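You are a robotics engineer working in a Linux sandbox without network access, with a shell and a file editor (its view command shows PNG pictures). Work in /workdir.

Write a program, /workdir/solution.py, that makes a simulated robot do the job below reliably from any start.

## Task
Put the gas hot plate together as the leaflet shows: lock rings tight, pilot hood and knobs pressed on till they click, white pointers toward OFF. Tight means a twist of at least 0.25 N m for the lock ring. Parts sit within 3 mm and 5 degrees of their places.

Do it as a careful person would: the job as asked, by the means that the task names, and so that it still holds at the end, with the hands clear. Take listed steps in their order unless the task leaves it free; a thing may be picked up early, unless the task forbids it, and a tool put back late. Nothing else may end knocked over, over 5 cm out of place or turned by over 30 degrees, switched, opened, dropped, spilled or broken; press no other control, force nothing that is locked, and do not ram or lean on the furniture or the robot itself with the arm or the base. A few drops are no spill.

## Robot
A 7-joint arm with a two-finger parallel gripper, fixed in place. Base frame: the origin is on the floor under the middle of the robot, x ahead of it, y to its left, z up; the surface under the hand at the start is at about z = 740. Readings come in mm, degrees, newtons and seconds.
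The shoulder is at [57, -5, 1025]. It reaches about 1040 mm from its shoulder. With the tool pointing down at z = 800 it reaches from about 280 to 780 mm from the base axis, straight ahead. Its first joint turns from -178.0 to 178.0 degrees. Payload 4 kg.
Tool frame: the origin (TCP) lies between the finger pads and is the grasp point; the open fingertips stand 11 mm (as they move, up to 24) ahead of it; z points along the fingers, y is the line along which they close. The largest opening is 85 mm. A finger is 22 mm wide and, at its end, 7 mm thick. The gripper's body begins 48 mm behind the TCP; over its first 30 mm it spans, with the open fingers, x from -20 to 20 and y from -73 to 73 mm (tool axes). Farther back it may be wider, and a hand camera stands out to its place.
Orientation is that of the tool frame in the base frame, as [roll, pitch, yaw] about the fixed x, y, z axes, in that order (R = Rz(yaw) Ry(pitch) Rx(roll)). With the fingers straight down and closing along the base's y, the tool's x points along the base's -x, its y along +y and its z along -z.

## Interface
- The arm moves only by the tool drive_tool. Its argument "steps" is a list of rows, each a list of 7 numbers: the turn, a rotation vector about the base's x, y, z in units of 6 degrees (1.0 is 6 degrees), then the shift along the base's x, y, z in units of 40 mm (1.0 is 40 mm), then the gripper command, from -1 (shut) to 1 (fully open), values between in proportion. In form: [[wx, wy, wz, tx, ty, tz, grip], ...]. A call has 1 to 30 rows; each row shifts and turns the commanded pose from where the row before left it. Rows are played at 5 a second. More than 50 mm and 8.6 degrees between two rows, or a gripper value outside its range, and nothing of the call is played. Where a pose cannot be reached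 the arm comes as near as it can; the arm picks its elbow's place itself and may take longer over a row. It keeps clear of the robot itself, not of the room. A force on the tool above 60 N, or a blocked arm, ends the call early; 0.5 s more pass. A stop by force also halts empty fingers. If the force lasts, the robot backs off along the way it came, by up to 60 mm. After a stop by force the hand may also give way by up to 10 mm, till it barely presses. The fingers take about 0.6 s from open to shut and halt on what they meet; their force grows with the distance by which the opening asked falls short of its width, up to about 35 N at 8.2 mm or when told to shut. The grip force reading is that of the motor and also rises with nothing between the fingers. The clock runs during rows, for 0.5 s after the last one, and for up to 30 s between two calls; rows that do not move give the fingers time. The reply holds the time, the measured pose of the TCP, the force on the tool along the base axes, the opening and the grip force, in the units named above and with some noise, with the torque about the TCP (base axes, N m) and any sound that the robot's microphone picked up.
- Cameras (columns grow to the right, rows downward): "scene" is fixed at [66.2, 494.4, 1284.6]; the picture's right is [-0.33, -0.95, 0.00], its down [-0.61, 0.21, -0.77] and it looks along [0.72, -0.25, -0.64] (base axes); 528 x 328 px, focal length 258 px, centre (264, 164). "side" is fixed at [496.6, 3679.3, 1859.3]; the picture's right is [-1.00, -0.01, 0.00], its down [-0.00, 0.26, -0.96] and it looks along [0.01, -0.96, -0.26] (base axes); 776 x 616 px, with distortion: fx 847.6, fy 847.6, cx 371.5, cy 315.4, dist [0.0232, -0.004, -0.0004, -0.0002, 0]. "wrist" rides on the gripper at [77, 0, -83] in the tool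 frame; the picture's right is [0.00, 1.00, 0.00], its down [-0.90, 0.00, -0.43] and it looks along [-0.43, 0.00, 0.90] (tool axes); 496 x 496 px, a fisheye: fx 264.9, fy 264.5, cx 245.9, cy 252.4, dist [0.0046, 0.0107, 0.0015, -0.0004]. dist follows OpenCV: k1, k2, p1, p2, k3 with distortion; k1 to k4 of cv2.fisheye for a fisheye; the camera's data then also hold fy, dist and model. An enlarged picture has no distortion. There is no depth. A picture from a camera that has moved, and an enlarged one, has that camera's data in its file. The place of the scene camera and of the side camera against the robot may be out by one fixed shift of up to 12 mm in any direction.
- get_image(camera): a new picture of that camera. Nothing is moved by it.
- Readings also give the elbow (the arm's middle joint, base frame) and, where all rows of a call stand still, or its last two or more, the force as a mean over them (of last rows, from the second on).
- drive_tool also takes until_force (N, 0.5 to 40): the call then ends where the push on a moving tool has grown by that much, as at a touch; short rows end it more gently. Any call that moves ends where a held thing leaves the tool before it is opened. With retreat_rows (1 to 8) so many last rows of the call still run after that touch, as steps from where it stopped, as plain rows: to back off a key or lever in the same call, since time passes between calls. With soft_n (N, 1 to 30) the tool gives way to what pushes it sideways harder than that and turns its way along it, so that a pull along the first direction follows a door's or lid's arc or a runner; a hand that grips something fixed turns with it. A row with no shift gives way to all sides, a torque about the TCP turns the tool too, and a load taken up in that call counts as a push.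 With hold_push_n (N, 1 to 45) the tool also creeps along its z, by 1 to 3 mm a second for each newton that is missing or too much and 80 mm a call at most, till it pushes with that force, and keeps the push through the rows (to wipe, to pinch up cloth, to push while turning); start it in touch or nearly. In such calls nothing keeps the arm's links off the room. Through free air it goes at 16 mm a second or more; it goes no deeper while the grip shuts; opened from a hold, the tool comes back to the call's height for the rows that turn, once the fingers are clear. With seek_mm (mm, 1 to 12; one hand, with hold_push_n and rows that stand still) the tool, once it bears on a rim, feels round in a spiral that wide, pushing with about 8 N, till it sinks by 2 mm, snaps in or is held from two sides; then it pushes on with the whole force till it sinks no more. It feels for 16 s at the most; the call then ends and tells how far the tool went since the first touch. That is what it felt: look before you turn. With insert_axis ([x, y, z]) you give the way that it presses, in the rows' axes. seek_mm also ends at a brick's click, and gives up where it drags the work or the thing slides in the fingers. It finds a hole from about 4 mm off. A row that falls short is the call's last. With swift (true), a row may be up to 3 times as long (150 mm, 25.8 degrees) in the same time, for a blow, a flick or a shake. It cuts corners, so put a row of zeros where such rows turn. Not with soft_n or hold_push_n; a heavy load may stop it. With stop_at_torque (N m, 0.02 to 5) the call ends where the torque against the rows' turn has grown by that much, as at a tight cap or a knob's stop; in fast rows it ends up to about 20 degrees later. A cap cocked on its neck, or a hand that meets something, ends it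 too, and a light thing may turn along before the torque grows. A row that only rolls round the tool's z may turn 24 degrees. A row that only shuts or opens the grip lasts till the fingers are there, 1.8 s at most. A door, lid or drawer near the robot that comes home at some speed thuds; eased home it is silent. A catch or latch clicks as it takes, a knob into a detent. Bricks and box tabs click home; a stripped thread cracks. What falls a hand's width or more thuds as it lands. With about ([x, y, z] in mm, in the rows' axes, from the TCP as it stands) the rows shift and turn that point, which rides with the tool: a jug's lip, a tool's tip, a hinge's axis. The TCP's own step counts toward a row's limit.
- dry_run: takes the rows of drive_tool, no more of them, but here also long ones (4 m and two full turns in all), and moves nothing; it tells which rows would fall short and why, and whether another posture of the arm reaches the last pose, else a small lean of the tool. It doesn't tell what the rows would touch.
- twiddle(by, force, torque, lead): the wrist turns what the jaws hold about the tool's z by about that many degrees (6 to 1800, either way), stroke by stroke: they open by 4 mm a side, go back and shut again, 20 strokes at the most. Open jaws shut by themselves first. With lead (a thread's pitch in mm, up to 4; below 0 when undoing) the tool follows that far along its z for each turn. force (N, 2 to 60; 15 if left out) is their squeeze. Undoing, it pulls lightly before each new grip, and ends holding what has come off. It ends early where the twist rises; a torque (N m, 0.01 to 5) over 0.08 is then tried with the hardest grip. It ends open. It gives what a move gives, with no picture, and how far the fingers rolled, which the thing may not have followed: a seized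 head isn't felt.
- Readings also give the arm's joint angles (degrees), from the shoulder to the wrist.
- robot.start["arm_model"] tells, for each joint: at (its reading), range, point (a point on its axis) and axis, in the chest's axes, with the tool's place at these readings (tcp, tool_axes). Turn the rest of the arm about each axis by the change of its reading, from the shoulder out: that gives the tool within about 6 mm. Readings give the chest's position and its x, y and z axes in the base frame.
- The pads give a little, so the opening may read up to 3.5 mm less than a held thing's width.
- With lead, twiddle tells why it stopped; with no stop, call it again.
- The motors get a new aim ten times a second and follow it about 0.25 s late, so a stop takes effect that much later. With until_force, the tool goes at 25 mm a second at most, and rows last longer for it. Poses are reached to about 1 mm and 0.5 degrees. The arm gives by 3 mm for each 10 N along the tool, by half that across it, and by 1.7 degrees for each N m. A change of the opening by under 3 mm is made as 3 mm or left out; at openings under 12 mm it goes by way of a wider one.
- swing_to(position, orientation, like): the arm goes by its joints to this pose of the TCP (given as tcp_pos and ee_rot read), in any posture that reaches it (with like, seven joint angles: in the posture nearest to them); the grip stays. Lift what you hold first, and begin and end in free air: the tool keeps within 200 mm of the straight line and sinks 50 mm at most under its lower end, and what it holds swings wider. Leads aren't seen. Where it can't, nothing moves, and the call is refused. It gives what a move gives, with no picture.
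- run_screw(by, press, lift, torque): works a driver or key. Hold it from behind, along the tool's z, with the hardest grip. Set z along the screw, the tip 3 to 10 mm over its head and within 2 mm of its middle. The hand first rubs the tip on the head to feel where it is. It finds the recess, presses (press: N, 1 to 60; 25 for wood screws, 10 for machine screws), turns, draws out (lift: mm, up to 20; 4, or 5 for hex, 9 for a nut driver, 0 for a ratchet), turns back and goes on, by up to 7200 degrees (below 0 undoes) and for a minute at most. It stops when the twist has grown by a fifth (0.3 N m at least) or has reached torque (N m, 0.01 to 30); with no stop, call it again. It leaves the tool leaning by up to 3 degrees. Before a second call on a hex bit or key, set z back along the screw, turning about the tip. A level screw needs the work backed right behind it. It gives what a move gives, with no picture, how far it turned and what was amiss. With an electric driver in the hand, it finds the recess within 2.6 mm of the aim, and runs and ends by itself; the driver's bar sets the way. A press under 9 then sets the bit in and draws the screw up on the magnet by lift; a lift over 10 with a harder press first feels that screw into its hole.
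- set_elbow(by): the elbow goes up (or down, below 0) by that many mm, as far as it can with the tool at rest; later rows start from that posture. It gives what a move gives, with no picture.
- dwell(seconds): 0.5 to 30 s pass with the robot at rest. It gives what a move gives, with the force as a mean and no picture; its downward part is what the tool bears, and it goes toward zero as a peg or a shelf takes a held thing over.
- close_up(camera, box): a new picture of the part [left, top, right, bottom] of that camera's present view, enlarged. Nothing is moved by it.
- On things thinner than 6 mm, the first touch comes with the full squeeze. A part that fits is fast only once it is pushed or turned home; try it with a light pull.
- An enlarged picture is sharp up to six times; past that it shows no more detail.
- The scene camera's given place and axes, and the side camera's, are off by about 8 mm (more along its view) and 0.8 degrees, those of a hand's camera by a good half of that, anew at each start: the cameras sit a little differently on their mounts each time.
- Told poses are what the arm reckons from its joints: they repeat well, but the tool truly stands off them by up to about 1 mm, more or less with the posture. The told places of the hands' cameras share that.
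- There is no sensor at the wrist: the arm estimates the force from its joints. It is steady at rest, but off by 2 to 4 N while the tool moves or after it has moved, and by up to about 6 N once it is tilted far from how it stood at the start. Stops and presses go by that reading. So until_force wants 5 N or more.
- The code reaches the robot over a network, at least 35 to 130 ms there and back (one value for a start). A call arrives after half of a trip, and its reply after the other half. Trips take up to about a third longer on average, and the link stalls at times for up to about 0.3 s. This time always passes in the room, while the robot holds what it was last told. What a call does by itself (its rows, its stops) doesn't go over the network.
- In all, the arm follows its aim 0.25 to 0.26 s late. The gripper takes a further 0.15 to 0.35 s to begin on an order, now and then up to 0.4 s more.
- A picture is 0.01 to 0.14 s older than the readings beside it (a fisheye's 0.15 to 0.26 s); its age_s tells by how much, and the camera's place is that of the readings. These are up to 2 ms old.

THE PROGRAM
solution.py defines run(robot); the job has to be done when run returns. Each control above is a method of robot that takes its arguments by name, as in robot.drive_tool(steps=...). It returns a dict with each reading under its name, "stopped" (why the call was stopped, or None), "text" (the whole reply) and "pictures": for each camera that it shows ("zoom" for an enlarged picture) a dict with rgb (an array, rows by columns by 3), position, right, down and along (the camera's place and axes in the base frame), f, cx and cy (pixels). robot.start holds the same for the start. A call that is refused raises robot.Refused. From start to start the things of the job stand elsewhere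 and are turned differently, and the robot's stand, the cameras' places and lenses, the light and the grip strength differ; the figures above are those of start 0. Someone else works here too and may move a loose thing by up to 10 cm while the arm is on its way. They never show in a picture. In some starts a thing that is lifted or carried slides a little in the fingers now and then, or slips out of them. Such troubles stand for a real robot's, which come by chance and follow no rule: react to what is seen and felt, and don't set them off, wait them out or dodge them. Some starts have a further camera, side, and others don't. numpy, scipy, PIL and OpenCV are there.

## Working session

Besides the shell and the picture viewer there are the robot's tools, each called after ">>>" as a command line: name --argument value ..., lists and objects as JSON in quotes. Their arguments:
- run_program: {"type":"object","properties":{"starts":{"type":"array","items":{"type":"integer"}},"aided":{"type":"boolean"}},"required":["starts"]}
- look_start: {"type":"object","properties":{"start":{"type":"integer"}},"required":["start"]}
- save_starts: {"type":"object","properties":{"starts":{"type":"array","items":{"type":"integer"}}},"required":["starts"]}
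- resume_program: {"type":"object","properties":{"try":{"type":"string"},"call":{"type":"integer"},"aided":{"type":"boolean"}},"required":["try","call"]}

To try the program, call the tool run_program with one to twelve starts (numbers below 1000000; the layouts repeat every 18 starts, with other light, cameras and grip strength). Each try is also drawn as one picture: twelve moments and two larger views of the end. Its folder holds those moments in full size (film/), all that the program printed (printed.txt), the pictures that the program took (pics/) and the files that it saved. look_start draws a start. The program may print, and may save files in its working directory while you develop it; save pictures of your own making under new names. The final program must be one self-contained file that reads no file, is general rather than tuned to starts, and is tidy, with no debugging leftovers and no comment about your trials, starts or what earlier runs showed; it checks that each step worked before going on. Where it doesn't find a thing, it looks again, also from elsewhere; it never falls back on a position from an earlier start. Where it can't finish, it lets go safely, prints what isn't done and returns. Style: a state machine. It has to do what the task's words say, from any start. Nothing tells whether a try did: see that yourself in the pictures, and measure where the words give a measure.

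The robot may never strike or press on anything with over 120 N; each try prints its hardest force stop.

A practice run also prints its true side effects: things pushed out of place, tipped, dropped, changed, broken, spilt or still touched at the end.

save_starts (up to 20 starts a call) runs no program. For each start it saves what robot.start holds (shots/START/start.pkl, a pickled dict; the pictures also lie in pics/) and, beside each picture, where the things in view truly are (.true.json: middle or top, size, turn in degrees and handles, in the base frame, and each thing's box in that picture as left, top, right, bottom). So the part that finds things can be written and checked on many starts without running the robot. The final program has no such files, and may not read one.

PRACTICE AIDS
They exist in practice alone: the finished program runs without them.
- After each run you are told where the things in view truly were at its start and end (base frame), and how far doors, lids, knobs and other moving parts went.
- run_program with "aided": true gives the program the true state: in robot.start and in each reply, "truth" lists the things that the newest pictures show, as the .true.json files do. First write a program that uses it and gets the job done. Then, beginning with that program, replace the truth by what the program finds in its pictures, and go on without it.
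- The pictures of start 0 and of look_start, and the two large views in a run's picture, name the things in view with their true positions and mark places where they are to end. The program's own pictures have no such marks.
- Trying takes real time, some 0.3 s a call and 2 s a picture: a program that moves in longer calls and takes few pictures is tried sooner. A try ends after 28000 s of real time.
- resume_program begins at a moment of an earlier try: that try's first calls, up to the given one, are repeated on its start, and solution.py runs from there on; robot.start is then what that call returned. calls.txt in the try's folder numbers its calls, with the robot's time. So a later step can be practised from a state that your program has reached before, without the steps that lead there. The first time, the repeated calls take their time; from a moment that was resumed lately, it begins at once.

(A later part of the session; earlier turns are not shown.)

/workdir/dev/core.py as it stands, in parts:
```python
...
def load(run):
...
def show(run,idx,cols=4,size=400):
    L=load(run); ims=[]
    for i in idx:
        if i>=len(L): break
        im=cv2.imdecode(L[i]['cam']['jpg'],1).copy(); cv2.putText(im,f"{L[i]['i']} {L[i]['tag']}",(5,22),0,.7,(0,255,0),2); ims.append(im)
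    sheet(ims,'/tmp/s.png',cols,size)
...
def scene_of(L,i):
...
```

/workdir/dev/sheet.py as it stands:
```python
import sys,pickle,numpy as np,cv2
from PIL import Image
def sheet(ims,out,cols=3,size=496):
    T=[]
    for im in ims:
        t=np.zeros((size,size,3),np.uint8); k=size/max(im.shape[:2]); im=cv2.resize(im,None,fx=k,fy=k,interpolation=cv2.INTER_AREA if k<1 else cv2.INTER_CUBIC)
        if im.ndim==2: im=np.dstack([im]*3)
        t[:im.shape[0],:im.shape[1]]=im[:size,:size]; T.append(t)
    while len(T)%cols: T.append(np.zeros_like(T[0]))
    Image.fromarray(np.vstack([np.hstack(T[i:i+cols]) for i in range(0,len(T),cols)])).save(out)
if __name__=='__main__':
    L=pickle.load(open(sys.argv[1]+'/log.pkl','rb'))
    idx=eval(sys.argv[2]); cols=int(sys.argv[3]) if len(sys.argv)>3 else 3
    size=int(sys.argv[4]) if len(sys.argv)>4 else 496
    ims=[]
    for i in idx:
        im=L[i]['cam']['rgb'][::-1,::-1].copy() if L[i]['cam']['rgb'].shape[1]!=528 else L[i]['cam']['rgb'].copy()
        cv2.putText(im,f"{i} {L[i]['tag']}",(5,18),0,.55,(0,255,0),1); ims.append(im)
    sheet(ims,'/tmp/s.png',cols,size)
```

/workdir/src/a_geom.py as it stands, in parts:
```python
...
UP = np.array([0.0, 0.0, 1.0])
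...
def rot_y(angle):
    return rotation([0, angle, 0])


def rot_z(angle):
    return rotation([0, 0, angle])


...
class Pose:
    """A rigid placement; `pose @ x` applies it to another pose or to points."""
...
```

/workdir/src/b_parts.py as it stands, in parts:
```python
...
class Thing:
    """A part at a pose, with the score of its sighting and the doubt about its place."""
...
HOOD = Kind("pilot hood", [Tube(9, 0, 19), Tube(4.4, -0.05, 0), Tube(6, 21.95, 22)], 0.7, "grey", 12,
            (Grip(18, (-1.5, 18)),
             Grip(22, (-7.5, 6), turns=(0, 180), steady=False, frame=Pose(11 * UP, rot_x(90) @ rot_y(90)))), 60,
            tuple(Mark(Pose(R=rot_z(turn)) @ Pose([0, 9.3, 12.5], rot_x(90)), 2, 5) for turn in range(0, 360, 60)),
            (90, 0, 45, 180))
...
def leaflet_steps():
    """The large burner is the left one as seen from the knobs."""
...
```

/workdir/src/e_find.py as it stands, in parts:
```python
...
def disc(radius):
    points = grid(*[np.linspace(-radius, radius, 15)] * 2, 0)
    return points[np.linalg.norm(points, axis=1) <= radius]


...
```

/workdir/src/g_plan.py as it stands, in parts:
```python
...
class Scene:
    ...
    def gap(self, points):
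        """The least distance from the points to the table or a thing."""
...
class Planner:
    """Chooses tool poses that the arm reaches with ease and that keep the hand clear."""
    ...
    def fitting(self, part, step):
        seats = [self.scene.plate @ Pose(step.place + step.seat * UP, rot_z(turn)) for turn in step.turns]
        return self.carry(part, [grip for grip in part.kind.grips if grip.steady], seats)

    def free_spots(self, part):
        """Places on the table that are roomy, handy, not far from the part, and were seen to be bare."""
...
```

```bash
cd /workdir; cut -c1-210 runs/036_start133/out.txt | head -50; echo ======; cut -c1-200 runs/036_start126/out.txt | head -90
```

```text
FIND_PLATE pilot hood #0 t=0.0
CALIBRATE pilot hood #3 t=9.2
   feel True left [ 0.61  0.22 13.86] F [2.1, 0.0, 0.6] 
   plate [645.8   57.37 810.02] yaw -91.6 tilt 0.0 mount [ 0.31  9.94 -8.4 ] [ 0.04 -0.09 -0.1 ]
SURVEY pilot hood #22 t=44.5
   loose [('head', 0.96), ('cap', 0.95), ('ring', 0.86), ('knob', 0.83), ('head', 0.96), ('ring', 0.95), ('hood', 0.8), ('cap', 0.95), ('grate', 0.79), ('bowl', 0.78), ('knob', 0.93), ('bowl', 0.78), ('grate', 
LOCATE pilot hood #38 t=68.6
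   pic 12 examine s0.78 d [ 2.  -1.7 -1.9] turn [ 61.1  66.9 -19.6] tilt 90.0 err [ 0.4 -1.1  0.1] true yaw 125.0 tilt 90 foot 740.0
   plan SET_ASIDE90  0.8 w18 (-0,0,-67) (-0,0,-85)
PICK pilot hood #42 t=73.1
   pic 13 hood s0.76 d [0.1 0.3 0. ] turn [ 0.1 -0.2  0. ] tilt 90.0 err [ 0.5 -0.8  0.1] true yaw 125.0 tilt 90 foot 740.0
   pic 14 hood s0.87 d [-0.  -0.2  0.1] turn [ 0.1 -0.1 -0. ] tilt 90.0 err [ 0.5 -1.   0.2] true yaw 125.0 tilt 90 foot 740.0
   pic 15 hold s0.88 d [ 0.1 -0.6  0.9] turn [ 0.  -0.1  0. ] tilt 90.1 err [ 0.7 -0.5  0.3] true yaw 56.0 tilt 90 foot 785.0
SET_ASIDE pilot hood #54 t=93.5
   feel True left [-0.35 -0.27  4.61] F [1.2, -1.2, 0.3] above seat 0.6
LOCATE pilot hood #60 t=108.0
   pic 17 examine s0.66 d [ 2.1 -1.3 -0.8] turn [ 7.  12.6 -0. ] tilt 90.0 err [ 0.1 -1.5 -0.2] true yaw -30.0 tilt 90 foot 738.0
   plan FIT0  13.9 w18 (37,15,-67) (-11,-49,-13)
PICK pilot hood #65 t=114.3
   pic 18 hood s0.88 d [-0.   0.7  0.1] turn [-0.2 -0.4 -0.1] tilt 90.0 err [ 0.  -0.9 -0.2] true yaw -30.0 tilt 90 foot 738.0
   pic 19 hood s0.89 d [-0.5 -0.4  0.1] turn [0.4 0.6 0.1] tilt 90.0 err [-0.5 -1.2 -0.1] true yaw -30.0 tilt 90 foot 738.0
      #75 drive_tool [579.4, -375.3, 809.6] F [-0.1, -2.5, -0.1] w 0.0 stopped in row 6: the held thing left the tool
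   TROUBLE the part has slipped from the fingers | #75 drive_tool 6  130.3 [579.4, -375.3, 809.6] [-178.8, 40.0, -119.1] F [-0.1, -2.5, -0.1] T [0.34, -0.21, -0.16] w 0.0 22.5 stopped in row 6: the held thing l
RECOVER pilot hood #75 t=130.3
SEEK pilot hood #76 t=131.4
   suspects [(array([ 576., -373.,  751.]), 2.85)] [([577.0, -372.0, 749.0], 90)]
LOCATE pilot hood #83 t=145.0
   pic 24 TUMBLED s0.52 d [-0.3 -0.3  1.2] turn [-2.6  1.7  7.6] tilt 87.0 err [-0.9 -1.4  0.9] true yaw -44.0 tilt 90 foot 738.0
   plan FIT0  13.4 w18 (37,6,-80) (-11,-49,-13)
PICK pilot hood #91 t=159.0
   pic 25 hood s0.66 d [-0.6 -0.3 -0. ] turn [ 0.  -0.  -0.3] tilt 87.0 err [-1.5 -1.7  0.9] true yaw -44.0 tilt 90 foot 738.0
   pic 26 hood s0.71 d [-0.9 -0.7 -0.1] turn [ 0.  -0.  -0.8] tilt 87.0 err [-2.4 -2.4  0.8] true yaw -44.0 tilt 90 foot 738.0
   pic 27 hold s0.81 d [ 0.4  0.7 -1. ] turn [ 2.3 -2.1 -0.2] tilt 90.2 err [-0.9 -1.5  0.4] true yaw -44.0 tilt 90 foot 782.0
SEAT pilot hood #102 t=183.2
   pic 28 hold s0.94 d [ 0.4  0.  -0.9] turn [ 1.4  3.1 -1.1] tilt 3.3 err [ 0.9 -2.4 -0.3] true yaw 161.0 tilt 3 foot 851.0
   pic 28 pin s0.27 d [ 0.4 -0.4  0. ] turn [-0. -0.  0.] tilt 0.0 
   pic 28 pin s0.65 d [-0.1 -1.1 -0. ] turn [-0. -0.  0.] tilt 0.0 
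   feel True left [ 0.38 -0.26  4.1 ] F [-0.3, -0.1, 3.4] above seat 1.2
      #116 drive_tool [625.5, 57.1, 834.2] F [-3.5, -0.3, 18.2] w 17.6 heard: snap
CHECK pilot hood #119 t=208.3
FINISH drip bowl #123 t=213.7
======
FIND_PLATE pilot hood #0 t=0.0
CALIBRATE pilot hood #6 t=12.1
   feel True left [-0.06  0.45 14.21] F [0.2, -0.3, 1.5] 
   plate [709.24  49.25 810.21] yaw -85.9 tilt 0.0 mount [-3.52 -0.67 -1.83] [-0.51  0.13 -0.09]
SURVEY pilot hood #25 t=45.5
   loose [('knob', 0.87), ('ring', 0.96), ('head', 0.95), ('head', 0.94), ('cap', 0.94), ('bowl', 0.93), ('cap', 0.93), ('hood', 0.91), ('ring', 0.9), ('bowl', 0.87), ('knob', 0.85), ('grate', 0.77), 
LOCATE pilot hood #59 t=92.8
   pic 19 examine s0.67 d [ 0.3 -0.3 -2.2] turn [33.1 84.  13.4] tilt 90.0 err [-0.3  0.4 -0. ] true yaw 167.0 tilt 90 foot 740.0
   plan SET_ASIDE90  16.0 w22 (17,-10,60) (9,-3,-110)
PICK pilot hood #63 t=101.1
   pic 20 hood s0.73 d [ 0.2 -0.4  0. ] turn [-1.   0.2 -0.1] tilt 90.0 err [-0.  -0.1  0. ] true yaw 167.0 tilt 90 foot 740.0
   pic 21 hood s0.78 d [0.2 0.  0.1] turn [ 0.3 -0.1  0.1] tilt 90.0 err [ 0.2 -0.1  0.1] true yaw 167.0 tilt 90 foot 740.0
   pic 22 hold s0.88 d [ 0.3 -0.1  1.4] turn [ 0.8 -0.2  0.1] tilt 90.0 err [0.5 0.1 1. ] true yaw 109.0 tilt 90 foot 785.0
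SET_ASIDE pilot hood #75 t=117.6
   feel True left [0.74 0.71 6.4 ] F [-2.3, 0.2, 1.6] above seat 2.4
LOCATE pilot hood #81 t=131.5
   pic 24 examine s0.81 d [ 0.2  2.3 -2.4] turn [-3.   0.1 -0.2] tilt 90.0 err [-0.7  0.4  0.2] true yaw -90.0 tilt 90 foot 738.0
   plan SET_ASIDE90  10.5 w22 (21,-6,74) (24,-6,75)
PICK pilot hood #86 t=139.3
   pic 25 hood s0.64 d [ 0.4 -0.3  0. ] turn [ 1.3  0.  -0.3] tilt 90.0 err [-0.3  0.2  0.2] true yaw -90.0 tilt 90 foot 738.0
   pic 26 hood s0.73 d [ 0.  -0.3  0. ] turn [ 0.5 -0.  -0. ] tilt 90.0 err [-0.3 -0.1  0.3] true yaw -90.0 tilt 90 foot 738.0
   pic 27 hold s0.79 d [-0.  -0.5  0.3] turn [ 0.2 -0.1 -0.3] tilt 90.1 err [ 0.4 -0.5  0.6] true yaw -91.0 tilt 90 foot 782.0
SET_ASIDE pilot hood #98 t=157.9
   feel True left [0.84 0.25 4.11] F [-0.7, -0.3, 2.5] above seat 0.1
LOCATE pilot hood #104 t=168.4
   pic 29 examine s0.75 d [-0.2  0.5 -0.1] turn [-3.  -0.1  0.1] tilt 90.0 err [0.  0.1 0.2] true yaw -90.0 tilt 90 foot 738.0
   plan SET_ASIDE90  10.4 w22 (21,-6,75) (24,-6,75)
PICK pilot hood #109 t=174.1
   pic 30 hood s0.77 d [ 0.1 -0.6  0. ] turn [-12.   -0.1  -0.2] tilt 90.0 err [ 0.1 -0.5  0.3] true yaw -90.0 tilt 90 foot 738.0
   pic 31 hood s0.74 d [0.1 0.2 0. ] turn [ 1.3  0.  -0. ] tilt 90.0 err [ 0.3 -0.3  0.3] true yaw -90.0 tilt 90 foot 738.0
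   pic 32 hold s0.82 d [-0.1 -0.4  2.5] turn [ 0.1 -0.9 -0.2] tilt 90.8 err [-0.1 -0.1  0.8] true yaw -95.0 tilt 91 foot 782.0
SET_ASIDE pilot hood #121 t=194.1
   feel True left [0.3  1.03 4.93] F [-0.8, -1.5, 1.9] above seat 0.9
LOCATE pilot hood #127 t=204.0
   pic 34 examine s0.76 d [-0.1  2.5 -0.9] turn [-2.9  0.1 -0. ] tilt 90.0 err [-0.4 -0.1  0.2] true yaw -90.0 tilt 90 foot 738.0
   plan SET_ASIDE90  10.2 w22 (21,-6,74) (24,-6,75)
PICK pilot hood #132 t=209.5
   pic 35 hood s0.60 d [ 0.5 -0.3  0. ] turn [ 1.5 -0.  -0.1] tilt 90.0 err [ 0.  -0.4  0.3] true yaw -90.0 tilt 90 foot 738.0
   pic 36 hood s0.73 d [-0.1  0.1  0. ] turn [ 0.1 -0.  -0.1] tilt 90.0 err [-0.  -0.3  0.3] true yaw -90.0 tilt 90 foot 738.0
   pic 37 hold s0.79 d [-0.  -0.5  1.5] turn [-0.2 -0.4 -0.1] tilt 90.3 err [0.3 0.1 0.5] true yaw -91.0 tilt 90 foot 783.0
SET_ASIDE pilot hood #144 t=227.5
   feel True left [0.74 0.86 3.91] F [-1.4, 0.0, 3.4] above seat -0.1
LOCATE pilot hood #150 t=236.9
   pic 39 examine s0.79 d [-0.2  0.6  0.1] turn [-3.   0.1  0.3] tilt 90.0 err [ 0.  -0.2  0.2] true yaw -90.0 tilt 90 foot 738.0
   plan SET_ASIDE90  10.4 w22 (21,-6,74) (24,-6,75)
PICK pilot hood #155 t=242.3
   pic 40 hood s0.61 d [ 0.4 -0.3  0. ] turn [ 1.9  0.  -0.3] tilt 90.0 err [ 0.4 -0.4  0.2] true yaw -90.0 tilt 90 foot 738.0
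   pic 41 hood s0.73 d [-0.2 -0.1  0. ] turn [ 0.  -0.  -0.1] tilt 90.0 err [ 0.2 -0.6  0.2] true yaw -90.0 tilt 90 foot 738.0
   pic 42 hold s0.80 d [-0.  -0.7  1.1] turn [-0.3 -0.5 -0.5] tilt 90.3 err [0.1 0.2 1.2] true yaw -95.0 tilt 91 foot 782.0
SET_ASIDE pilot hood #167 t=260.7
   feel True left [0.6  0.65 5.06] F [0.2, 0.7, 2.0] above seat 1.1
LOCATE pilot hood #173 t=271.4
   pic 44 examine s0.77 d [-0.5  0.2 -1. ] turn [-3.4  0.   0.6] tilt 90.0 err [-0.4  0.2  0.2] true yaw -90.0 tilt 90 foot 738.0
   plan SET_ASIDE90  10.4 w22 (21,-6,75) (24,-6,75)
PICK pilot hood #178 t=278.1
   pic 45 hood s0.64 d [0.2 0.2 0. ] turn [ 2.   0.  -0.2] tilt 90.0 err [-0.2  0.4  0.2] true yaw -90.0 tilt 90 foot 738.0
   pic 46 hood s0.72 d [ 0.2 -0.4  0. ] turn [ 0.1  0.  -0. ] tilt 90.0 err [-0.   0.1  0.3] true yaw -90.0 tilt 90 foot 738.0
   pic 47 hold s0.82 d [-0.  -0.9  0.5] turn [ 0.1 -0.4 -0.3] tilt 90.5 err [ 0.4 -0.2  0.6] true yaw -92.0 tilt 91 foot 783.0
SET_ASIDE pilot hood #190 t=297.7
   feel False left [1.44 0.3  3.83] F [-2.2, -0.7, 5.5] above seat -0.2
LOCATE pilot hood #196 t=307.6
   pic 49 examine s0.78 d [-0.8  0.6  0.2] turn [-3.2 -0.1  0.4] tilt 90.0 err [-0.9  0.3  0.2] true yaw -90.0 tilt 90 foot 738.0
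   plan SET_ASIDE90  10.4 w22 (21,-6,74) (24,-6,75)
PICK pilot hood #201 t=313.0
   pic 50 hood s0.63 d [ 0.5 -0.3  0. ] turn [ 1.5  0.  -0.4] tilt 90.0 err [-0.4 -0.   0.2] true yaw -90.0 tilt 90 foot 738.0
   pic 51 hood s0.73 d [ 0.1 -0.1  0. ] turn [ 0.7 -0.  -0. ] tilt 90.0 err [-0.3 -0.1  0.3] true yaw -90.0 tilt 90 foot 738.0
   pic 52 hold s0.83 d [-0.  -0.5  1.2] turn [ 0.6 -0.3 -0.2] tilt 90.3 err [-0.2 -0.2  0.3] true yaw -92.0 tilt 90 foot 783.0
SET_ASIDE pilot hood #213 t=331.6
   feel True left [0.49 0.91 4.11] F [-1.8, -0.1, 2.9] above seat 0.1
LOCATE pilot hood #219 t=341.4
   pic 54 examine s0.75 d [-0.5  0.3 -0.1] turn [-3.   0.1  0.2] tilt 90.0 err [-0.6 -0.4  0.2] true yaw -90.0 tilt 90 foot 738.0
   plan SET_ASIDE90  10.1 w22 (21,-6,74) (24,-6,75)
PICK pilot hood #224 t=346.9
   pic 55 hood s0.65 d [ 0.4 -0.2  0. ] turn [ 1.5  0.  -0.1] tilt 90.0 err [-0.2 -0.7  0.2] true yaw -90.0 tilt 90 foot 738.0
   pic 56 hood s0.72 d [0.1 0.1 0. ] turn [ 0.5 -0.  -0.1] tilt 90.0 err [-0.1 -0.6  0.3] true yaw -90.0 tilt 90 foot 738.0
   pic 57 hold s0.82 d [-0.  -1.1  0.8] turn [ 0.4 -0.3 -0.3] tilt 90.2 err [ 0.  -0.   0.3] true yaw -91.0 tilt 90 foot 783.0
SET_ASIDE pilot hood #236 t=364.7
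   feel True left [0.66 0.93 3.98] F [-2.9, -0.1, 3.4] above seat -0.0
LOCATE pilot hood #242 t=374.6
   pic 59 examine s0.79 d [-0.1  0.5  0. ] turn [-3.3 -0.1  0.3] tilt 90.0 err [-0.  -0.1  0.2] true yaw -90.0 tilt 90 foot 738.0
   plan SET_ASIDE90  10.5 w22 (21,-6,75) (24,-6,75)
PICK pilot hood #247 t=380.9
   pic 60 hood s0.62 d [ 0.2 -0.3  0. ] turn [ 1.8  0.  -0.3] tilt 90.0 err [ 0.2 -0.5  0.2] true yaw -90.0 tilt 90 foot 738.0
   pic 61 hood s0.71 d [-0.1  0.   0. ] turn [0.3 0.  0. ] tilt 90.0 err [ 0.1 -0.4  0.3] true yaw -90.0 tilt 90 foot 738.0
   pic 62 hold s0.79 d [ 0.  -1.   0.9] turn [ 0.2 -0.3 -0.2] tilt 90.2 err [0.3 0.  1.1] true yaw -91.0 tilt 90 foot 782.0
SET_ASIDE pilot hood #259 t=399.7
   feel True left [0.51 1.11 4.41] F [-1.6, 0.0, 2.2] above seat 0.4
LOCATE pilot hood #265 t=409.5
   pic 64 examine s0.76 d [-0.2  0.5 -0.4] turn [-3.2  0.   0.2] tilt 90.0 err [-0.2 -0.   0.2] true yaw -90.0 tilt 90 foot 738.0
   plan SET_ASIDE90  10.3 w22 (21,-6,74) (24,-6,75)
```

```bash
cd /workdir/dev; cat t3.py; cat core.py; grep -n "plan " ../runs/036_start126/out.txt | tail -8 | cut -c1-150; tail -22 ../runs/036_start126/out.txt | cut -c1-180
```

```text
import sys; sys.path.insert(0,'/workdir/dev')
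from t2 import *
for run,i in CASES:
    sc,reach,pl,part=case(run,i); step=next(s for s in leaflet_steps() if s.kind is part.kind); sc.loose.append(part); t=time.time()
    p=pl.plan(part,step,True); print(run,p and (p.purpose.name,round(p.cost,1),round(p.grip.width,1),desc(reach,part.pose@p.hold.inverse())),round(time.time()-t))
import glob,pickle
for _f in sorted(glob.glob('/workdir/src/[a-h]_*.py')): exec(compile(open(_f).read(),_f,'exec'))
np.set_printoptions(precision=2,suppress=True,linewidth=160)
from sheet import sheet
def draw(view,kind,pose,im=None,col=(0,255,0),r=0):
    im=np.clip(view.rgb,0,255).astype(np.uint8) if im is None else im
    p,t=visible_edges(view,kind,pose)
    for u in view.project(pose@p): cv2.circle(im,(int(round(u[0])),int(round(u[1]))),r,col,-1)
    return im

def load(run):
    L=[]
    import os
    d=run if os.path.isdir(run) else glob.glob(f'/workdir/runs/{run}*')[0]
    with open(d+'/log.pkl','rb') as f:
        while True:
            try: l=pickle.load(f)
            except EOFError: break
            L.append(l)
    return L
def view_of(l):
    c=dict(l['cam']); c['rgb']=cv2.imdecode(c['jpg'],1)
    return View(c,Pose(l['p'],l['R']),l['w'],Pose(*l['mount']))
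def show(run,idx,cols=4,size=400):
    L=load(run); ims=[]
    for i in idx:
        if i>=len(L): break
        im=cv2.imdecode(L[i]['cam']['jpg'],1).copy(); cv2.putText(im,f"{L[i]['i']} {L[i]['tag']}",(5,22),0,.7,(0,255,0),2); ims.append(im)
    sheet(ims,'/tmp/s.png',cols,size)
PARTS=list(dict.fromkeys(s.kind for s in leaflet_steps())); KN={k.name:k for k in PARTS}
KA={**KN,**{x.name:x for x in(PIN,STEM,LARGE_POST)}}
def scene_of(L,i):
    st=L[i]['st']; reach=Reach(pickle.load(open('/workdir/shots/0/start.pkl','rb')))
    pal=Palette.__new__(Palette); pal.__dict__.update(st['pal'])
    sc=Scene(Pose(*st['plate']),pal,reach.shoulder)
    sc.fitted=[Thing(KA[a],Pose(p,R)) for a,p,R,_ in st['fitted']]
    sc.loose=[Thing(KA[a],Pose(p,R),s,0 if s==1 else 3) for a,p,R,s in st['loose']]
    for l in L[:i+1]:
        for a,p,R,s in (l['st'] or {}).get('loose',[]):
            if s>.8 and s!=1 and all(flat_distance(p,q)>40 for q in sc.spots): sc.spots.append(p+KA[a].middle)
    sc.views=[view_of(l).behind([sc.body]) for l in L[:i+1] if l['st'] and l['cam'].get('model')=='fisheye']
    return sc,reach
def desc(reach,tool): p=reach.polar(tool); return f'({p[3]:.0f},{p[4]:.0f},{p[5]:.0f})'
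162:   plan SET_ASIDE90  10.4 w22 (21,-6,74) (24,-6,75)
171:   plan SET_ASIDE90  10.5 w22 (21,-6,75) (24,-6,75)
180:   plan SET_ASIDE90  10.4 w22 (21,-6,75) (24,-6,75)
189:   plan SET_ASIDE90  10.1 w22 (21,-6,75) (24,-6,75)
198:   plan SET_ASIDE90  10.8 w22 (21,-6,75) (24,-6,75)
207:   plan SET_ASIDE90  10.6 w22 (21,-6,75) (24,-6,75)
216:   plan SET_ASIDE90  10.4 w22 (21,-6,75) (24,-6,75)
225:   plan FIT0  28.2 w18 (-37,-48,-36) (-29,8,75)
   feel True left [ 1.47  0.01 16.45] F [-3.1, 0.0, 1.4] above seat 13.5
   feel True left [ 1.46  0.08 16.35] F [-1.9, -0.5, 1.4] above seat 13.4
   feel True left [ 1.22 -0.78 16.45] F [-2.5, -0.3, 2.6] above seat 13.5
   pic 144 hold s0.54 d [ 0.1 -1.1  0.5] turn [ 0.4  0.3 -0.3] tilt 0.6 err [-0.2  2.6 -0.4] true yaw -104.0 tilt 1 foot 853.0
   pic 144 pin s0.69 d [-0.   0.3  0. ] turn [ 0. -0. -0.] tilt 0.0 
   pic 144 pin s0.69 d [-0.   0.3  0. ] turn [ 0. -0. -0.] tilt 0.0 
   feel True left [ 0.47 -0.45 16.84] F [-0.6, 0.6, 2.3] above seat 13.9
   feel True left [ 0.76 -0.21 16.64] F [-0.9, -1.0, 1.6] above seat 13.7
   feel True left [ 0.48 -0.32 16.74] F [-1.3, 0.0, 3.3] above seat 13.8
   feel True left [ 1.45 -0.44 16.64] F [-2.4, -0.9, 1.7] above seat 13.7
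   feel True left [ 1.13  0.06 16.74] F [-2.1, -0.4, 3.3] above seat 13.8
   pic 145 hold s0.51 d [ 0.  -1.   0.3] turn [-0.7  0.1 -0.3] tilt 0.6 err [ 0.2  2.  -0. ] true yaw -104.0 tilt 2 foot 853.0
   pic 145 pin s0.67 d [0.  0.4 0. ] turn [ 0. -0. -0.] tilt 0.0 
   pic 145 pin s0.67 d [0.  0.4 0. ] turn [ 0. -0. -0.] tilt 0.0 
   feel True left [ 0.19 -0.5  17.12] F [-1.1, -0.7, 2.2] above seat 14.1
   feel True left [-0.02 -0.02 16.22] F [-2.3, -0.5, 2.1] above seat 13.2
   feel True left [ 1.48 -0.23 16.92] F [-1.2, -2.3, 3.0] above seat 13.9
   feel True left [ 0.99 -0.45 16.92] F [-1.2, -0.9, 1.9] above seat 13.9
   feel False left [ 1.41 -0.36  4.02] F [-6.2, -0.6, 6.3] above seat 1.1
      #731 drive_tool [710.5, 35.1, 836.7] F [-6.2, -0.6, 18.9] w 17.1 heard: snap
CHECK pilot hood #734 t=1050.4
FINISH drip bowl #738 t=1057.2
```

```bash
cd /workdir/dev; cat t2.py; cat > t4.py <<'E'
from core import *
import time
L=load('036_start126'); i=29
sc,reach=scene_of(L,i+1); pl=Planner(sc,reach); st=L[i+1]['st']
part=[t for t in sc.loose if t.kind is HOOD][0]; print(part.pose.p,part.pose.R[:,2],'plate',sc.plate.p,sc.plate.yaw)
print([(t.kind.name.split()[-1],np.round(t.middle[:2])) for t in sc.loose])
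step=leaflet_steps()[0]; sc.loose.remove(part)
print('fit',pl.fitting(part,step))
for spot in pl.free_spots(part):
    middle=spot+UP*9; out=[]
    for yaw in range(0,360,30):
        pose=Pose(middle,rot_z(yaw)@rot_y(90))@Pose(-HOOD.middle); p=pl.fitting(Thing(HOOD,pose),step); out.append(f'{p.cost:.0f}' if p else '-')
    print(np.round(spot),round(sc.gap(disc(HOOD.extent+35)+spot+12*UP)),out)
E
python3 t4.py; python3 -c "
from core import *
show('036_start126',[18,23,28,29],4,400)"
```

```text
import sys,time; sys.path.insert(0,'/workdir/dev')
from core import *
def case(run,i):
    L=load(run); sc,reach=scene_of(L,i+1); pl=Planner(sc,reach)
    a,p,R,_=L[i+1]['st']['part']; part=Thing(KA[a],Pose(p,R)); sc.loose=[t for t in sc.loose if flat_distance(t.middle,part.middle)>1]
    return sc,reach,pl,part
CASES=('033_start100',22),('033_start103',34),('033_start112',73),('033_start105',203)
if __name__=='__main__':
  for run,i in CASES:
    sc,reach,pl,part=case(run,i); C=Counter(); best=[]
    for g in pinches(part):
        for turn,pitch in product(g.turns,range(-65,66,5)):
            tool,cover=grasp(part,g,turn,pitch); f,b=(tool@p for p in hand_points(round(g.width+SPARE)))
            s=pl.strain(tool); bg=sc.gap(b); fg=sc.gap(f+UP)
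            if cover>.2: best.append((min(bg-2,fg-1.1),'yaw %.0f'%wrap((part.pose@g.frame).yaw+turn-sc.plate.yaw),pitch,'x %.0f cover %.2f strain %.1f body %.1f finger %.1f'%(g.xs[0],cover,s,bg,fg),np.isfinite(s)))
    print(run,len(pinches(part)),len(pl.free_spots(part)))
    for r in sorted(best,reverse=True)[:2]+sorted([b for b in best if b[-1]],reverse=True)[:3]: print('   ',*r[1:-1])
  L=load('033_start105'); sheet([cv2.imdecode(L[j]['cam']['jpg'],1) for j in (202,203,209,211,212,218)],'/tmp/s.png',6,270)
[755.03 310.16 749.23] [-1.   -0.01  0.  ] plate [709.24  49.25 810.21] -85.92247205206202
[('knob', array([609., 460.])), ('ring', array([536., 477.])), ('grate', array([757., 436.])), ('head', array([477., 222.])), ('head', array([ 495., -109.])), ('cap', array([503., 144.])), ('bowl', array([538., 327.])), ('cap', array([507.,  -9.])), ('ring', array([ 515., -487.])), ('knob', array([ 780., -392.])), ('bowl', array([ 563., -249.])), ('grate', array([ 733., -245.])), ('hood', array([744., 310.]))]
fit None
[743. 309. 740.] 12 ['-', '-', '-', '-', '-', '-', '23', '-', '-', '-', '-', '-']
[755. 435. 740.] 12 ['-', '-', '-', '-', '-', '-', '-', '-', '-', '-', '-', '-']
[ 649. -439.  740.] 12 ['-', '-', '-', '-', '15', '14', '15', '14', '-', '-', '-', '-']
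[679. 448. 740.] 3 ['-', '-', '-', '-', '-', '25', '-', '-', '-', '-', '-', '-']
[749. 372. 740.] 0 ['-', '-', '-', '-', '-', '-', '-', '-', '-', '-', '-', '-']
[ 542. -360.  740.] 2 ['20', '-', '15', '15', '19', '18', '15', '14', '14', '16', '-', '-']
[629. 289. 740.] -3 ['-', '-', '-', '20', '16', '17', '26', '-', '-', '-', '-', '-']
[638. 322. 740.] -4 ['-', '-', '-', '-', '-', '17', '17', '-', '-', '-', '-', '-']
```

View /tmp/s.png

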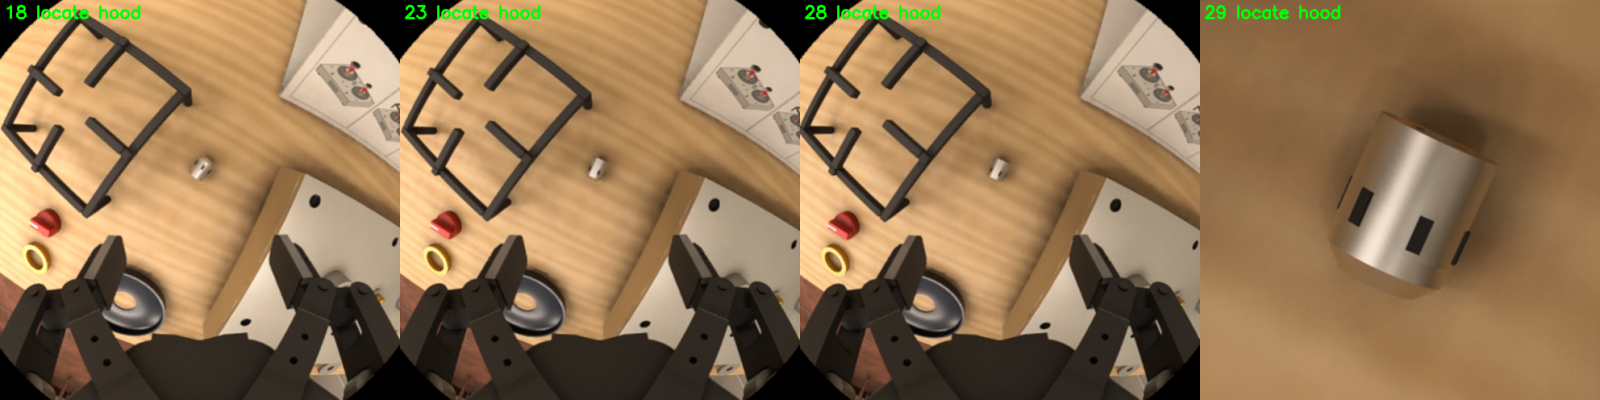

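```bash
cd /workdir/dev; python3 - <<'E'
import cv2,glob
from sheet import sheet
d='/workdir/runs/035_start133/pics/'
names=['077_wrist','085_wrist','086_zoom','090_zoom','095_wrist','096_zoom','101_zoom','105_zoom','110_zoom','119_wrist','120_zoom']+[sorted(glob.glob(d+'12[1-9]*png'))[0].split('/')[-1][:-4]]
ims=[]
for n in names:
    im=cv2.imread(d+n+'.png')[...,::-1].copy(); cv2.putText(im,n,(5,25),0,.9,(0,255,0),2); ims.append(im)
sheet(ims,'/tmp/s.png',4,380)
E
```

```text
(no output)
```

View /tmp/s.png

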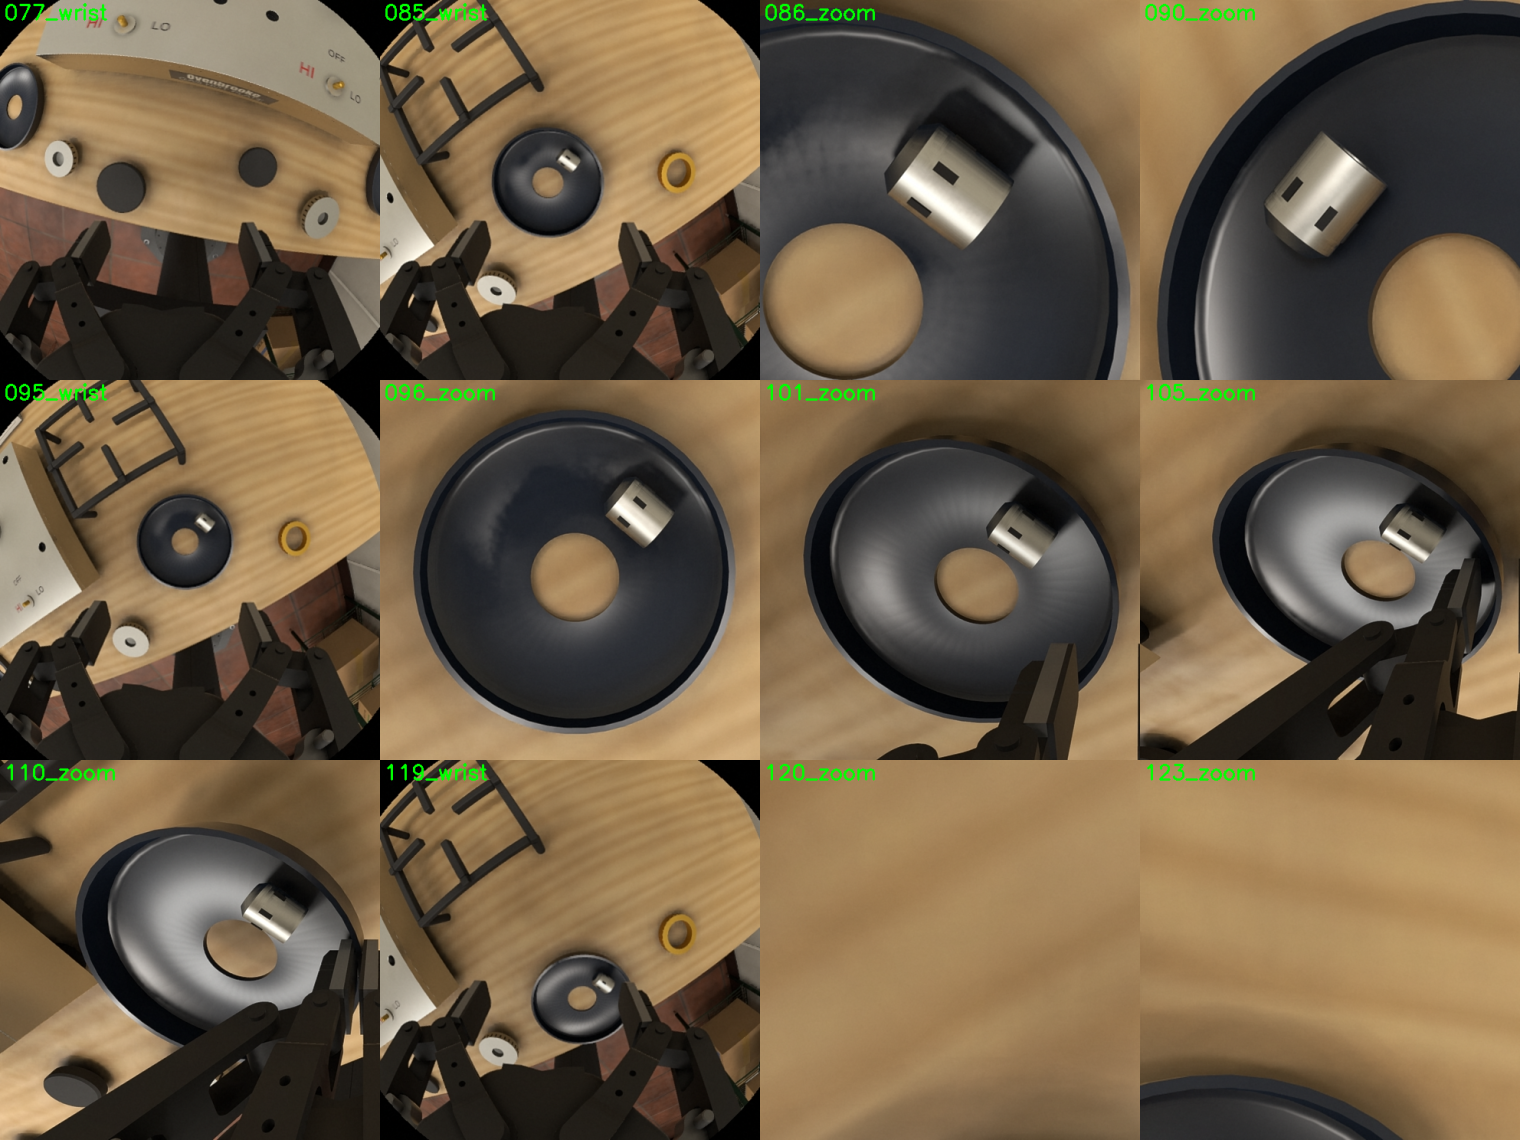

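```bash
cd /workdir/dev; python3 - <<'E'
import cv2,glob
from sheet import sheet
d='/workdir/runs/035_start126/pics/'
names=sorted(glob.glob(d+'*png'))[-24:]
ims=[]
for n in names:
    im=cv2.imread(n)[...,::-1].copy(); cv2.putText(im,n.split('/')[-1][:-4],(5,35),0,1.2,(0,255,0),2); ims.append(im)
sheet(ims,'/tmp/s.png',6,260)
E
cat /workdir/src/c_vision.py
```

```text
# ---------------------------------------------------------------- pictures

NOMINAL_MOUNT = Pose([77.0, 0.0, -83.0], rot_y(-25.5) @ rot_z(90))


class Lens:
    """Projection of a pinhole or fisheye picture; a pixel's centre has whole coordinates."""

    def __init__(self, picture):
        self.focal = np.array([picture["f"], picture.get("fy", picture["f"])], float)
        self.centre = np.array([picture["cx"], picture["cy"]], float) - 0.5
        self.fisheye = np.array(picture["dist"], float) if picture.get("model") == "fisheye" else None

    def stretch(self, angle):
        return 1 + sum(k * angle ** (2 * i + 2) for i, k in enumerate(self.fisheye))

    def project(self, points):
        if self.fisheye is None:
            return self.centre + self.focal * points[..., :2] / np.maximum(points[..., 2:], 1e-3)
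        off_axis = np.maximum(np.linalg.norm(points[..., :2], axis=-1, keepdims=True), 1e-9)
        angle = np.arctan2(off_axis, points[..., 2:])
        return self.centre + self.focal * points[..., :2] / off_axis * angle * self.stretch(angle)

    def rays(self, pixels):
        xy = (np.asarray(pixels, float) - self.centre) / self.focal
        size = np.maximum(np.linalg.norm(xy, axis=-1, keepdims=True), 1e-9)
        angle = np.arctan(size)
        if self.fisheye is not None:
            for _ in range(6):
                angle = size / self.stretch(angle)
        return np.concatenate([xy / size * np.sin(angle), np.cos(angle)], -1)


class View:
    """A picture of the hand's camera with the tool pose and opening at which it was taken."""

    def __init__(self, picture, tool, opening, mount):
        self.rgb = np.asarray(picture["rgb"], np.float32)
        self.lens = Lens(picture)
        self.tool, self.opening, self.camera = tool, opening, tool @ mount
        self.blockers = []

    def behind(self, things):
        """The same view, for what may be hidden by these things."""
        view = copy(self)
        view.blockers = things
        return view

    def project(self, points):
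        return self.lens.project(self.camera.local(points))

    def on_plane(self, pixels, height):
        rays = self.lens.rays(pixels) @ self.camera.R.T
        return self.camera.p + rays * (height - self.camera.p[2]) / np.minimum(rays[..., 2:], -1e-3)

    def sample(self, pixels):
        pixels = np.asarray(pixels, np.float32)
        return cv2.remap(self.rgb, pixels[..., 0], pixels[..., 1], cv2.INTER_LINEAR,
                         borderMode=cv2.BORDER_REPLICATE)

    def colours(self, points):
        return self.sample(self.project(points)[None])[0]

    def sees(self, points, grow=2.0):
        """Which points lie in the picture and are not hidden by the hand or a blocker."""
        pixels = self.project(points)
        inside = np.all((pixels > 3) & (pixels < np.array(self.rgb.shape[1::-1]) - 4), axis=1)
        if self.lens.fisheye is not None:
            inside &= np.linalg.norm(pixels - self.lens.centre, axis=1) < 1.06 * self.lens.focal[0]
        inside &= ~blocked(self.blockers, points, self.camera.p)
        return inside & ~hand_hides(self.tool.local(points), self.tool.local(self.camera.p), self.opening, grow)

    def pixel_size(self, point):
        local = self.camera.local(point)
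        return (local[2] if self.lens.fisheye is None else np.linalg.norm(local)) / self.lens.focal[0]


# ---------------------------------------------------------------- fitting shapes to edges

def visible_edges(view, kind, pose):
    """Points and directions, in the kind's frame, of the edges that the view shows.

    For a dark kind only the outline counts; its directions have the background on their left.
    """
    eye = pose.local(view.camera.p)
    curves = [curve for shape in (*kind.solids, *kind.marks) for curve in shape.edges(eye, kind.spacing)]
    points, tangents = (np.vstack(column) for column in zip(*curves))
    keep = ~crossed(kind.solids, points, eye, -0.12)
    points, tangents = points[keep], tangents[keep]
    if kind.colour == "dark":
        across = np.cross(tangents, points - eye)
        across /= np.maximum(np.linalg.norm(across, axis=1, keepdims=True), 1e-9)
        left, right = (np.any([crossed(kind.solids, eye, eye + 3 * (points + side * gap * across - eye))
                               for gap in (0.3, 1.2)], axis=0) for side in (1, -1))
        tangents = np.where(left[:, None], -tangents, tangents)
        points, tangents = points[left != right], tangents[left != right]
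    keep = view.sees(pose @ points)
    return points[keep], tangents[keep]


def edge_pixels(view, pose, points, tangents):
    """Where edge points show, and the edges' directions in the picture."""
    pixels = view.project(pose @ points)
    along = view.project(pose @ (points + 0.2 * tangents)) - pixels
    return pixels, along / np.maximum(np.linalg.norm(along, axis=1, keepdims=True), 1e-9)


class EdgeMatch:
    """The picture's edges that lie next to those of a shape, `reach` away at most."""

    def __init__(self, view, kind, pose, reach):
        self.view, self.size = view, view.pixel_size(pose @ kind.middle)
        self.points, tangents = visible_edges(view, kind, pose)
        pixels, along = edge_pixels(view, pose, self.points, tangents)
        self.normals = along[:, ::-1] * [1, -1]
        window = reach / self.size
        offsets = np.arange(-np.ceil(window) - 1.25, np.ceil(window) + 1.3, 0.25)
        lines = pixels[:, None] + self.normals[:, None] * offsets[:, None]
        strength = self.profiles(kind, lines, along) if len(lines) else np.zeros((0, len(offsets) - 10))
        peaks = np.zeros_like(strength)
        peaks[:, 1:-1] = strength[:, 1:-1] * (strength[:, 1:-1] >= np.maximum(strength[:, :-2], strength[:, 2:]))
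        best = np.argmax(np.sqrt(peaks) * np.exp(-0.5 * (offsets[5:-5] / window) ** 2), axis=1)
        self.strength = peaks[np.arange(len(best)), best]
        self.targets = lines[np.arange(len(best)), best + 5]

    def profiles(self, kind, lines, along):
        """How much more the colour changes down each of the lines than across it."""
        strands = [cv2.GaussianBlur(self.view.sample(lines + step * along[:, None]), (7, 1), 1.5)
                   for step in (-1.5, -0.5, 0.5, 1.5)]
        colours = sum(strands) / 4
        change, slant = colours[:, 10:] - colours[:, :-10], (strands[3] - strands[0])[:, 5:-5]
        if kind.colour == "dark":
            return np.maximum(change.mean(2) - np.abs(slant.mean(2)) / 2, 0) * 100 / (colours[:, 10:].mean(2) + 40)
        return np.maximum(np.linalg.norm(change, axis=2) - np.linalg.norm(slant, axis=2) / 2, 0) / np.sqrt(3)

    def misses(self, pose):
        return ((self.view.project(pose @ self.points) - self.targets) * self.normals).sum(1) * self.size


@dataclass
class Fit:
    """A fitted pose, and the share of its edges that the pictures bear out."""
    pose: Pose
    support: float


def fit_shape(views, kind, guess, spread, reach, axes=np.eye(3), pivot=None):
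    """Moves a shape from a guess until its edges lie on those of the pictures.

    `spread` is how far it may plausibly shift along and turn about `axes` (six numbers), and
    `reach` how far from the guess its edges are looked for at first.
    """
    pivot = guess @ kind.middle if pivot is None else pivot
    spread = np.maximum(np.asarray(spread, float), 1e-4)

    def moved(values):
        return guess.turned(rotation(axes @ values[3:]), pivot).shifted(axes @ values[:3])

    def misses(values):
        pose = moved(values)
        return np.concatenate([match.misses(pose) for match in matches])

    x, fine = np.zeros(6), max(0.5, *(2 * view.pixel_size(pivot) for view in views))
    for window in np.geomspace(max(reach, fine), fine, 6):
        matches = [EdgeMatch(view, kind, moved(x), window) for view in views]
        strength = np.concatenate([match.strength for match in matches])
        if len(strength) < 10:
            return Fit(guess, 0.0)
        start = misses(x)
        slope = np.column_stack([(misses(x + 0.01 * e) - start) / 0.01 for e in np.eye(6)])
        for _ in range(4):
            miss = misses(x)
            weight = ramp(strength, 3, 18) / (1 + (miss / (0.3 * window)) ** 2) ** 2 / window ** 2
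            x -= np.linalg.solve(slope.T @ (slope * weight[:, None]) + np.diag(spread ** -2),
                                 slope.T @ (miss * weight) + x / spread ** 2)
    return Fit(moved(x), float(np.mean((np.abs(misses(x)) < 0.6 * fine) * ramp(strength, 3, 9))))


class EdgeMap:
    """A picture's edges, sorted by direction and widened, to try many poses of a kind quickly."""

    def __init__(self, view, kind, point, reach):
        self.view, self.kind = view, kind
        self.scale = min(1.0, 50 * view.pixel_size(point) / kind.extent)
        image = cv2.resize(view.rgb, None, fx=self.scale, fy=self.scale, interpolation=cv2.INTER_AREA)
        image = cv2.GaussianBlur(image, (0, 0), 0.6)
        right, down = (cv2.Sobel(image, -1, *order) / 6 for order in ((1, 0), (0, 1)))
        self.border = 2 * int(reach / view.pixel_size(point) * self.scale / 2 + 1)
        layers = []
        for angle in np.radians(range(0, 180, 15)):
            along, across = (np.linalg.norm(right * np.cos(a) + down * np.sin(a), axis=2)
                             for a in (angle, angle + np.pi / 2))
            sure = ramp(across - 2 * along, 2, 14).astype(np.float32)
            wide = np.max([share * cv2.dilate(sure, np.ones((size, size)))
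                           for size, share in ((1, 1), (3, 0.85), (5, 0.65), (9, 0.4))], axis=0)
            layers.append(np.pad(wide, self.border))
        self.layers = np.array(layers)
        self.shifts = np.array(list(product(range(-self.border, self.border + 1, 2), repeat=2)))

    def cells(self, pose, moves):
        """Where in the layers some of the shape's edge points fall, for each of the moves; None if few show."""
        points, tangents = visible_edges(self.view, self.kind, pose)
        if len(points) < 10:
            return None
        every = 1 + len(points) // 160
        _, along = edge_pixels(self.view, pose, points[::every], tangents[::every])
        directions = np.round(np.degrees(np.arctan2(along[:, 1], along[:, 0])) / 15).astype(int) % 12
        pixels = self.view.project((pose @ points[::every])[:, None] + moves)
        columns, rows = np.moveaxis(((pixels + 0.5) * self.scale).astype(int), -1, 0) + self.border
        return np.ravel_multi_index((directions[:, None], rows, columns), self.layers.shape, mode="clip")

    def scores(self, pose, moves):
        """The share of the shape's edges that meet the picture's, for each of the moves."""
        cells = self.cells(pose, moves)
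        return np.zeros(len(moves)) if cells is None else self.layers.take(cells).mean(0)

    def place(self, pose):
        """The pose, shifted on its level to where it meets most edges, with the share that it meets."""
        cells = self.cells(pose, np.zeros((1, 3)))
        if cells is None:
            return Fit(pose, 0.0)
        scores = self.layers.take(cells + self.shifts @ [1, self.layers.shape[2]], mode="clip").mean(0)
        middle = pose @ self.kind.middle
        pixel = self.view.project(middle) + self.shifts[scores.argmax()] / self.scale
        return Fit(pose.shifted(self.view.on_plane(pixel, middle[2]) - middle), float(scores.max()))
```

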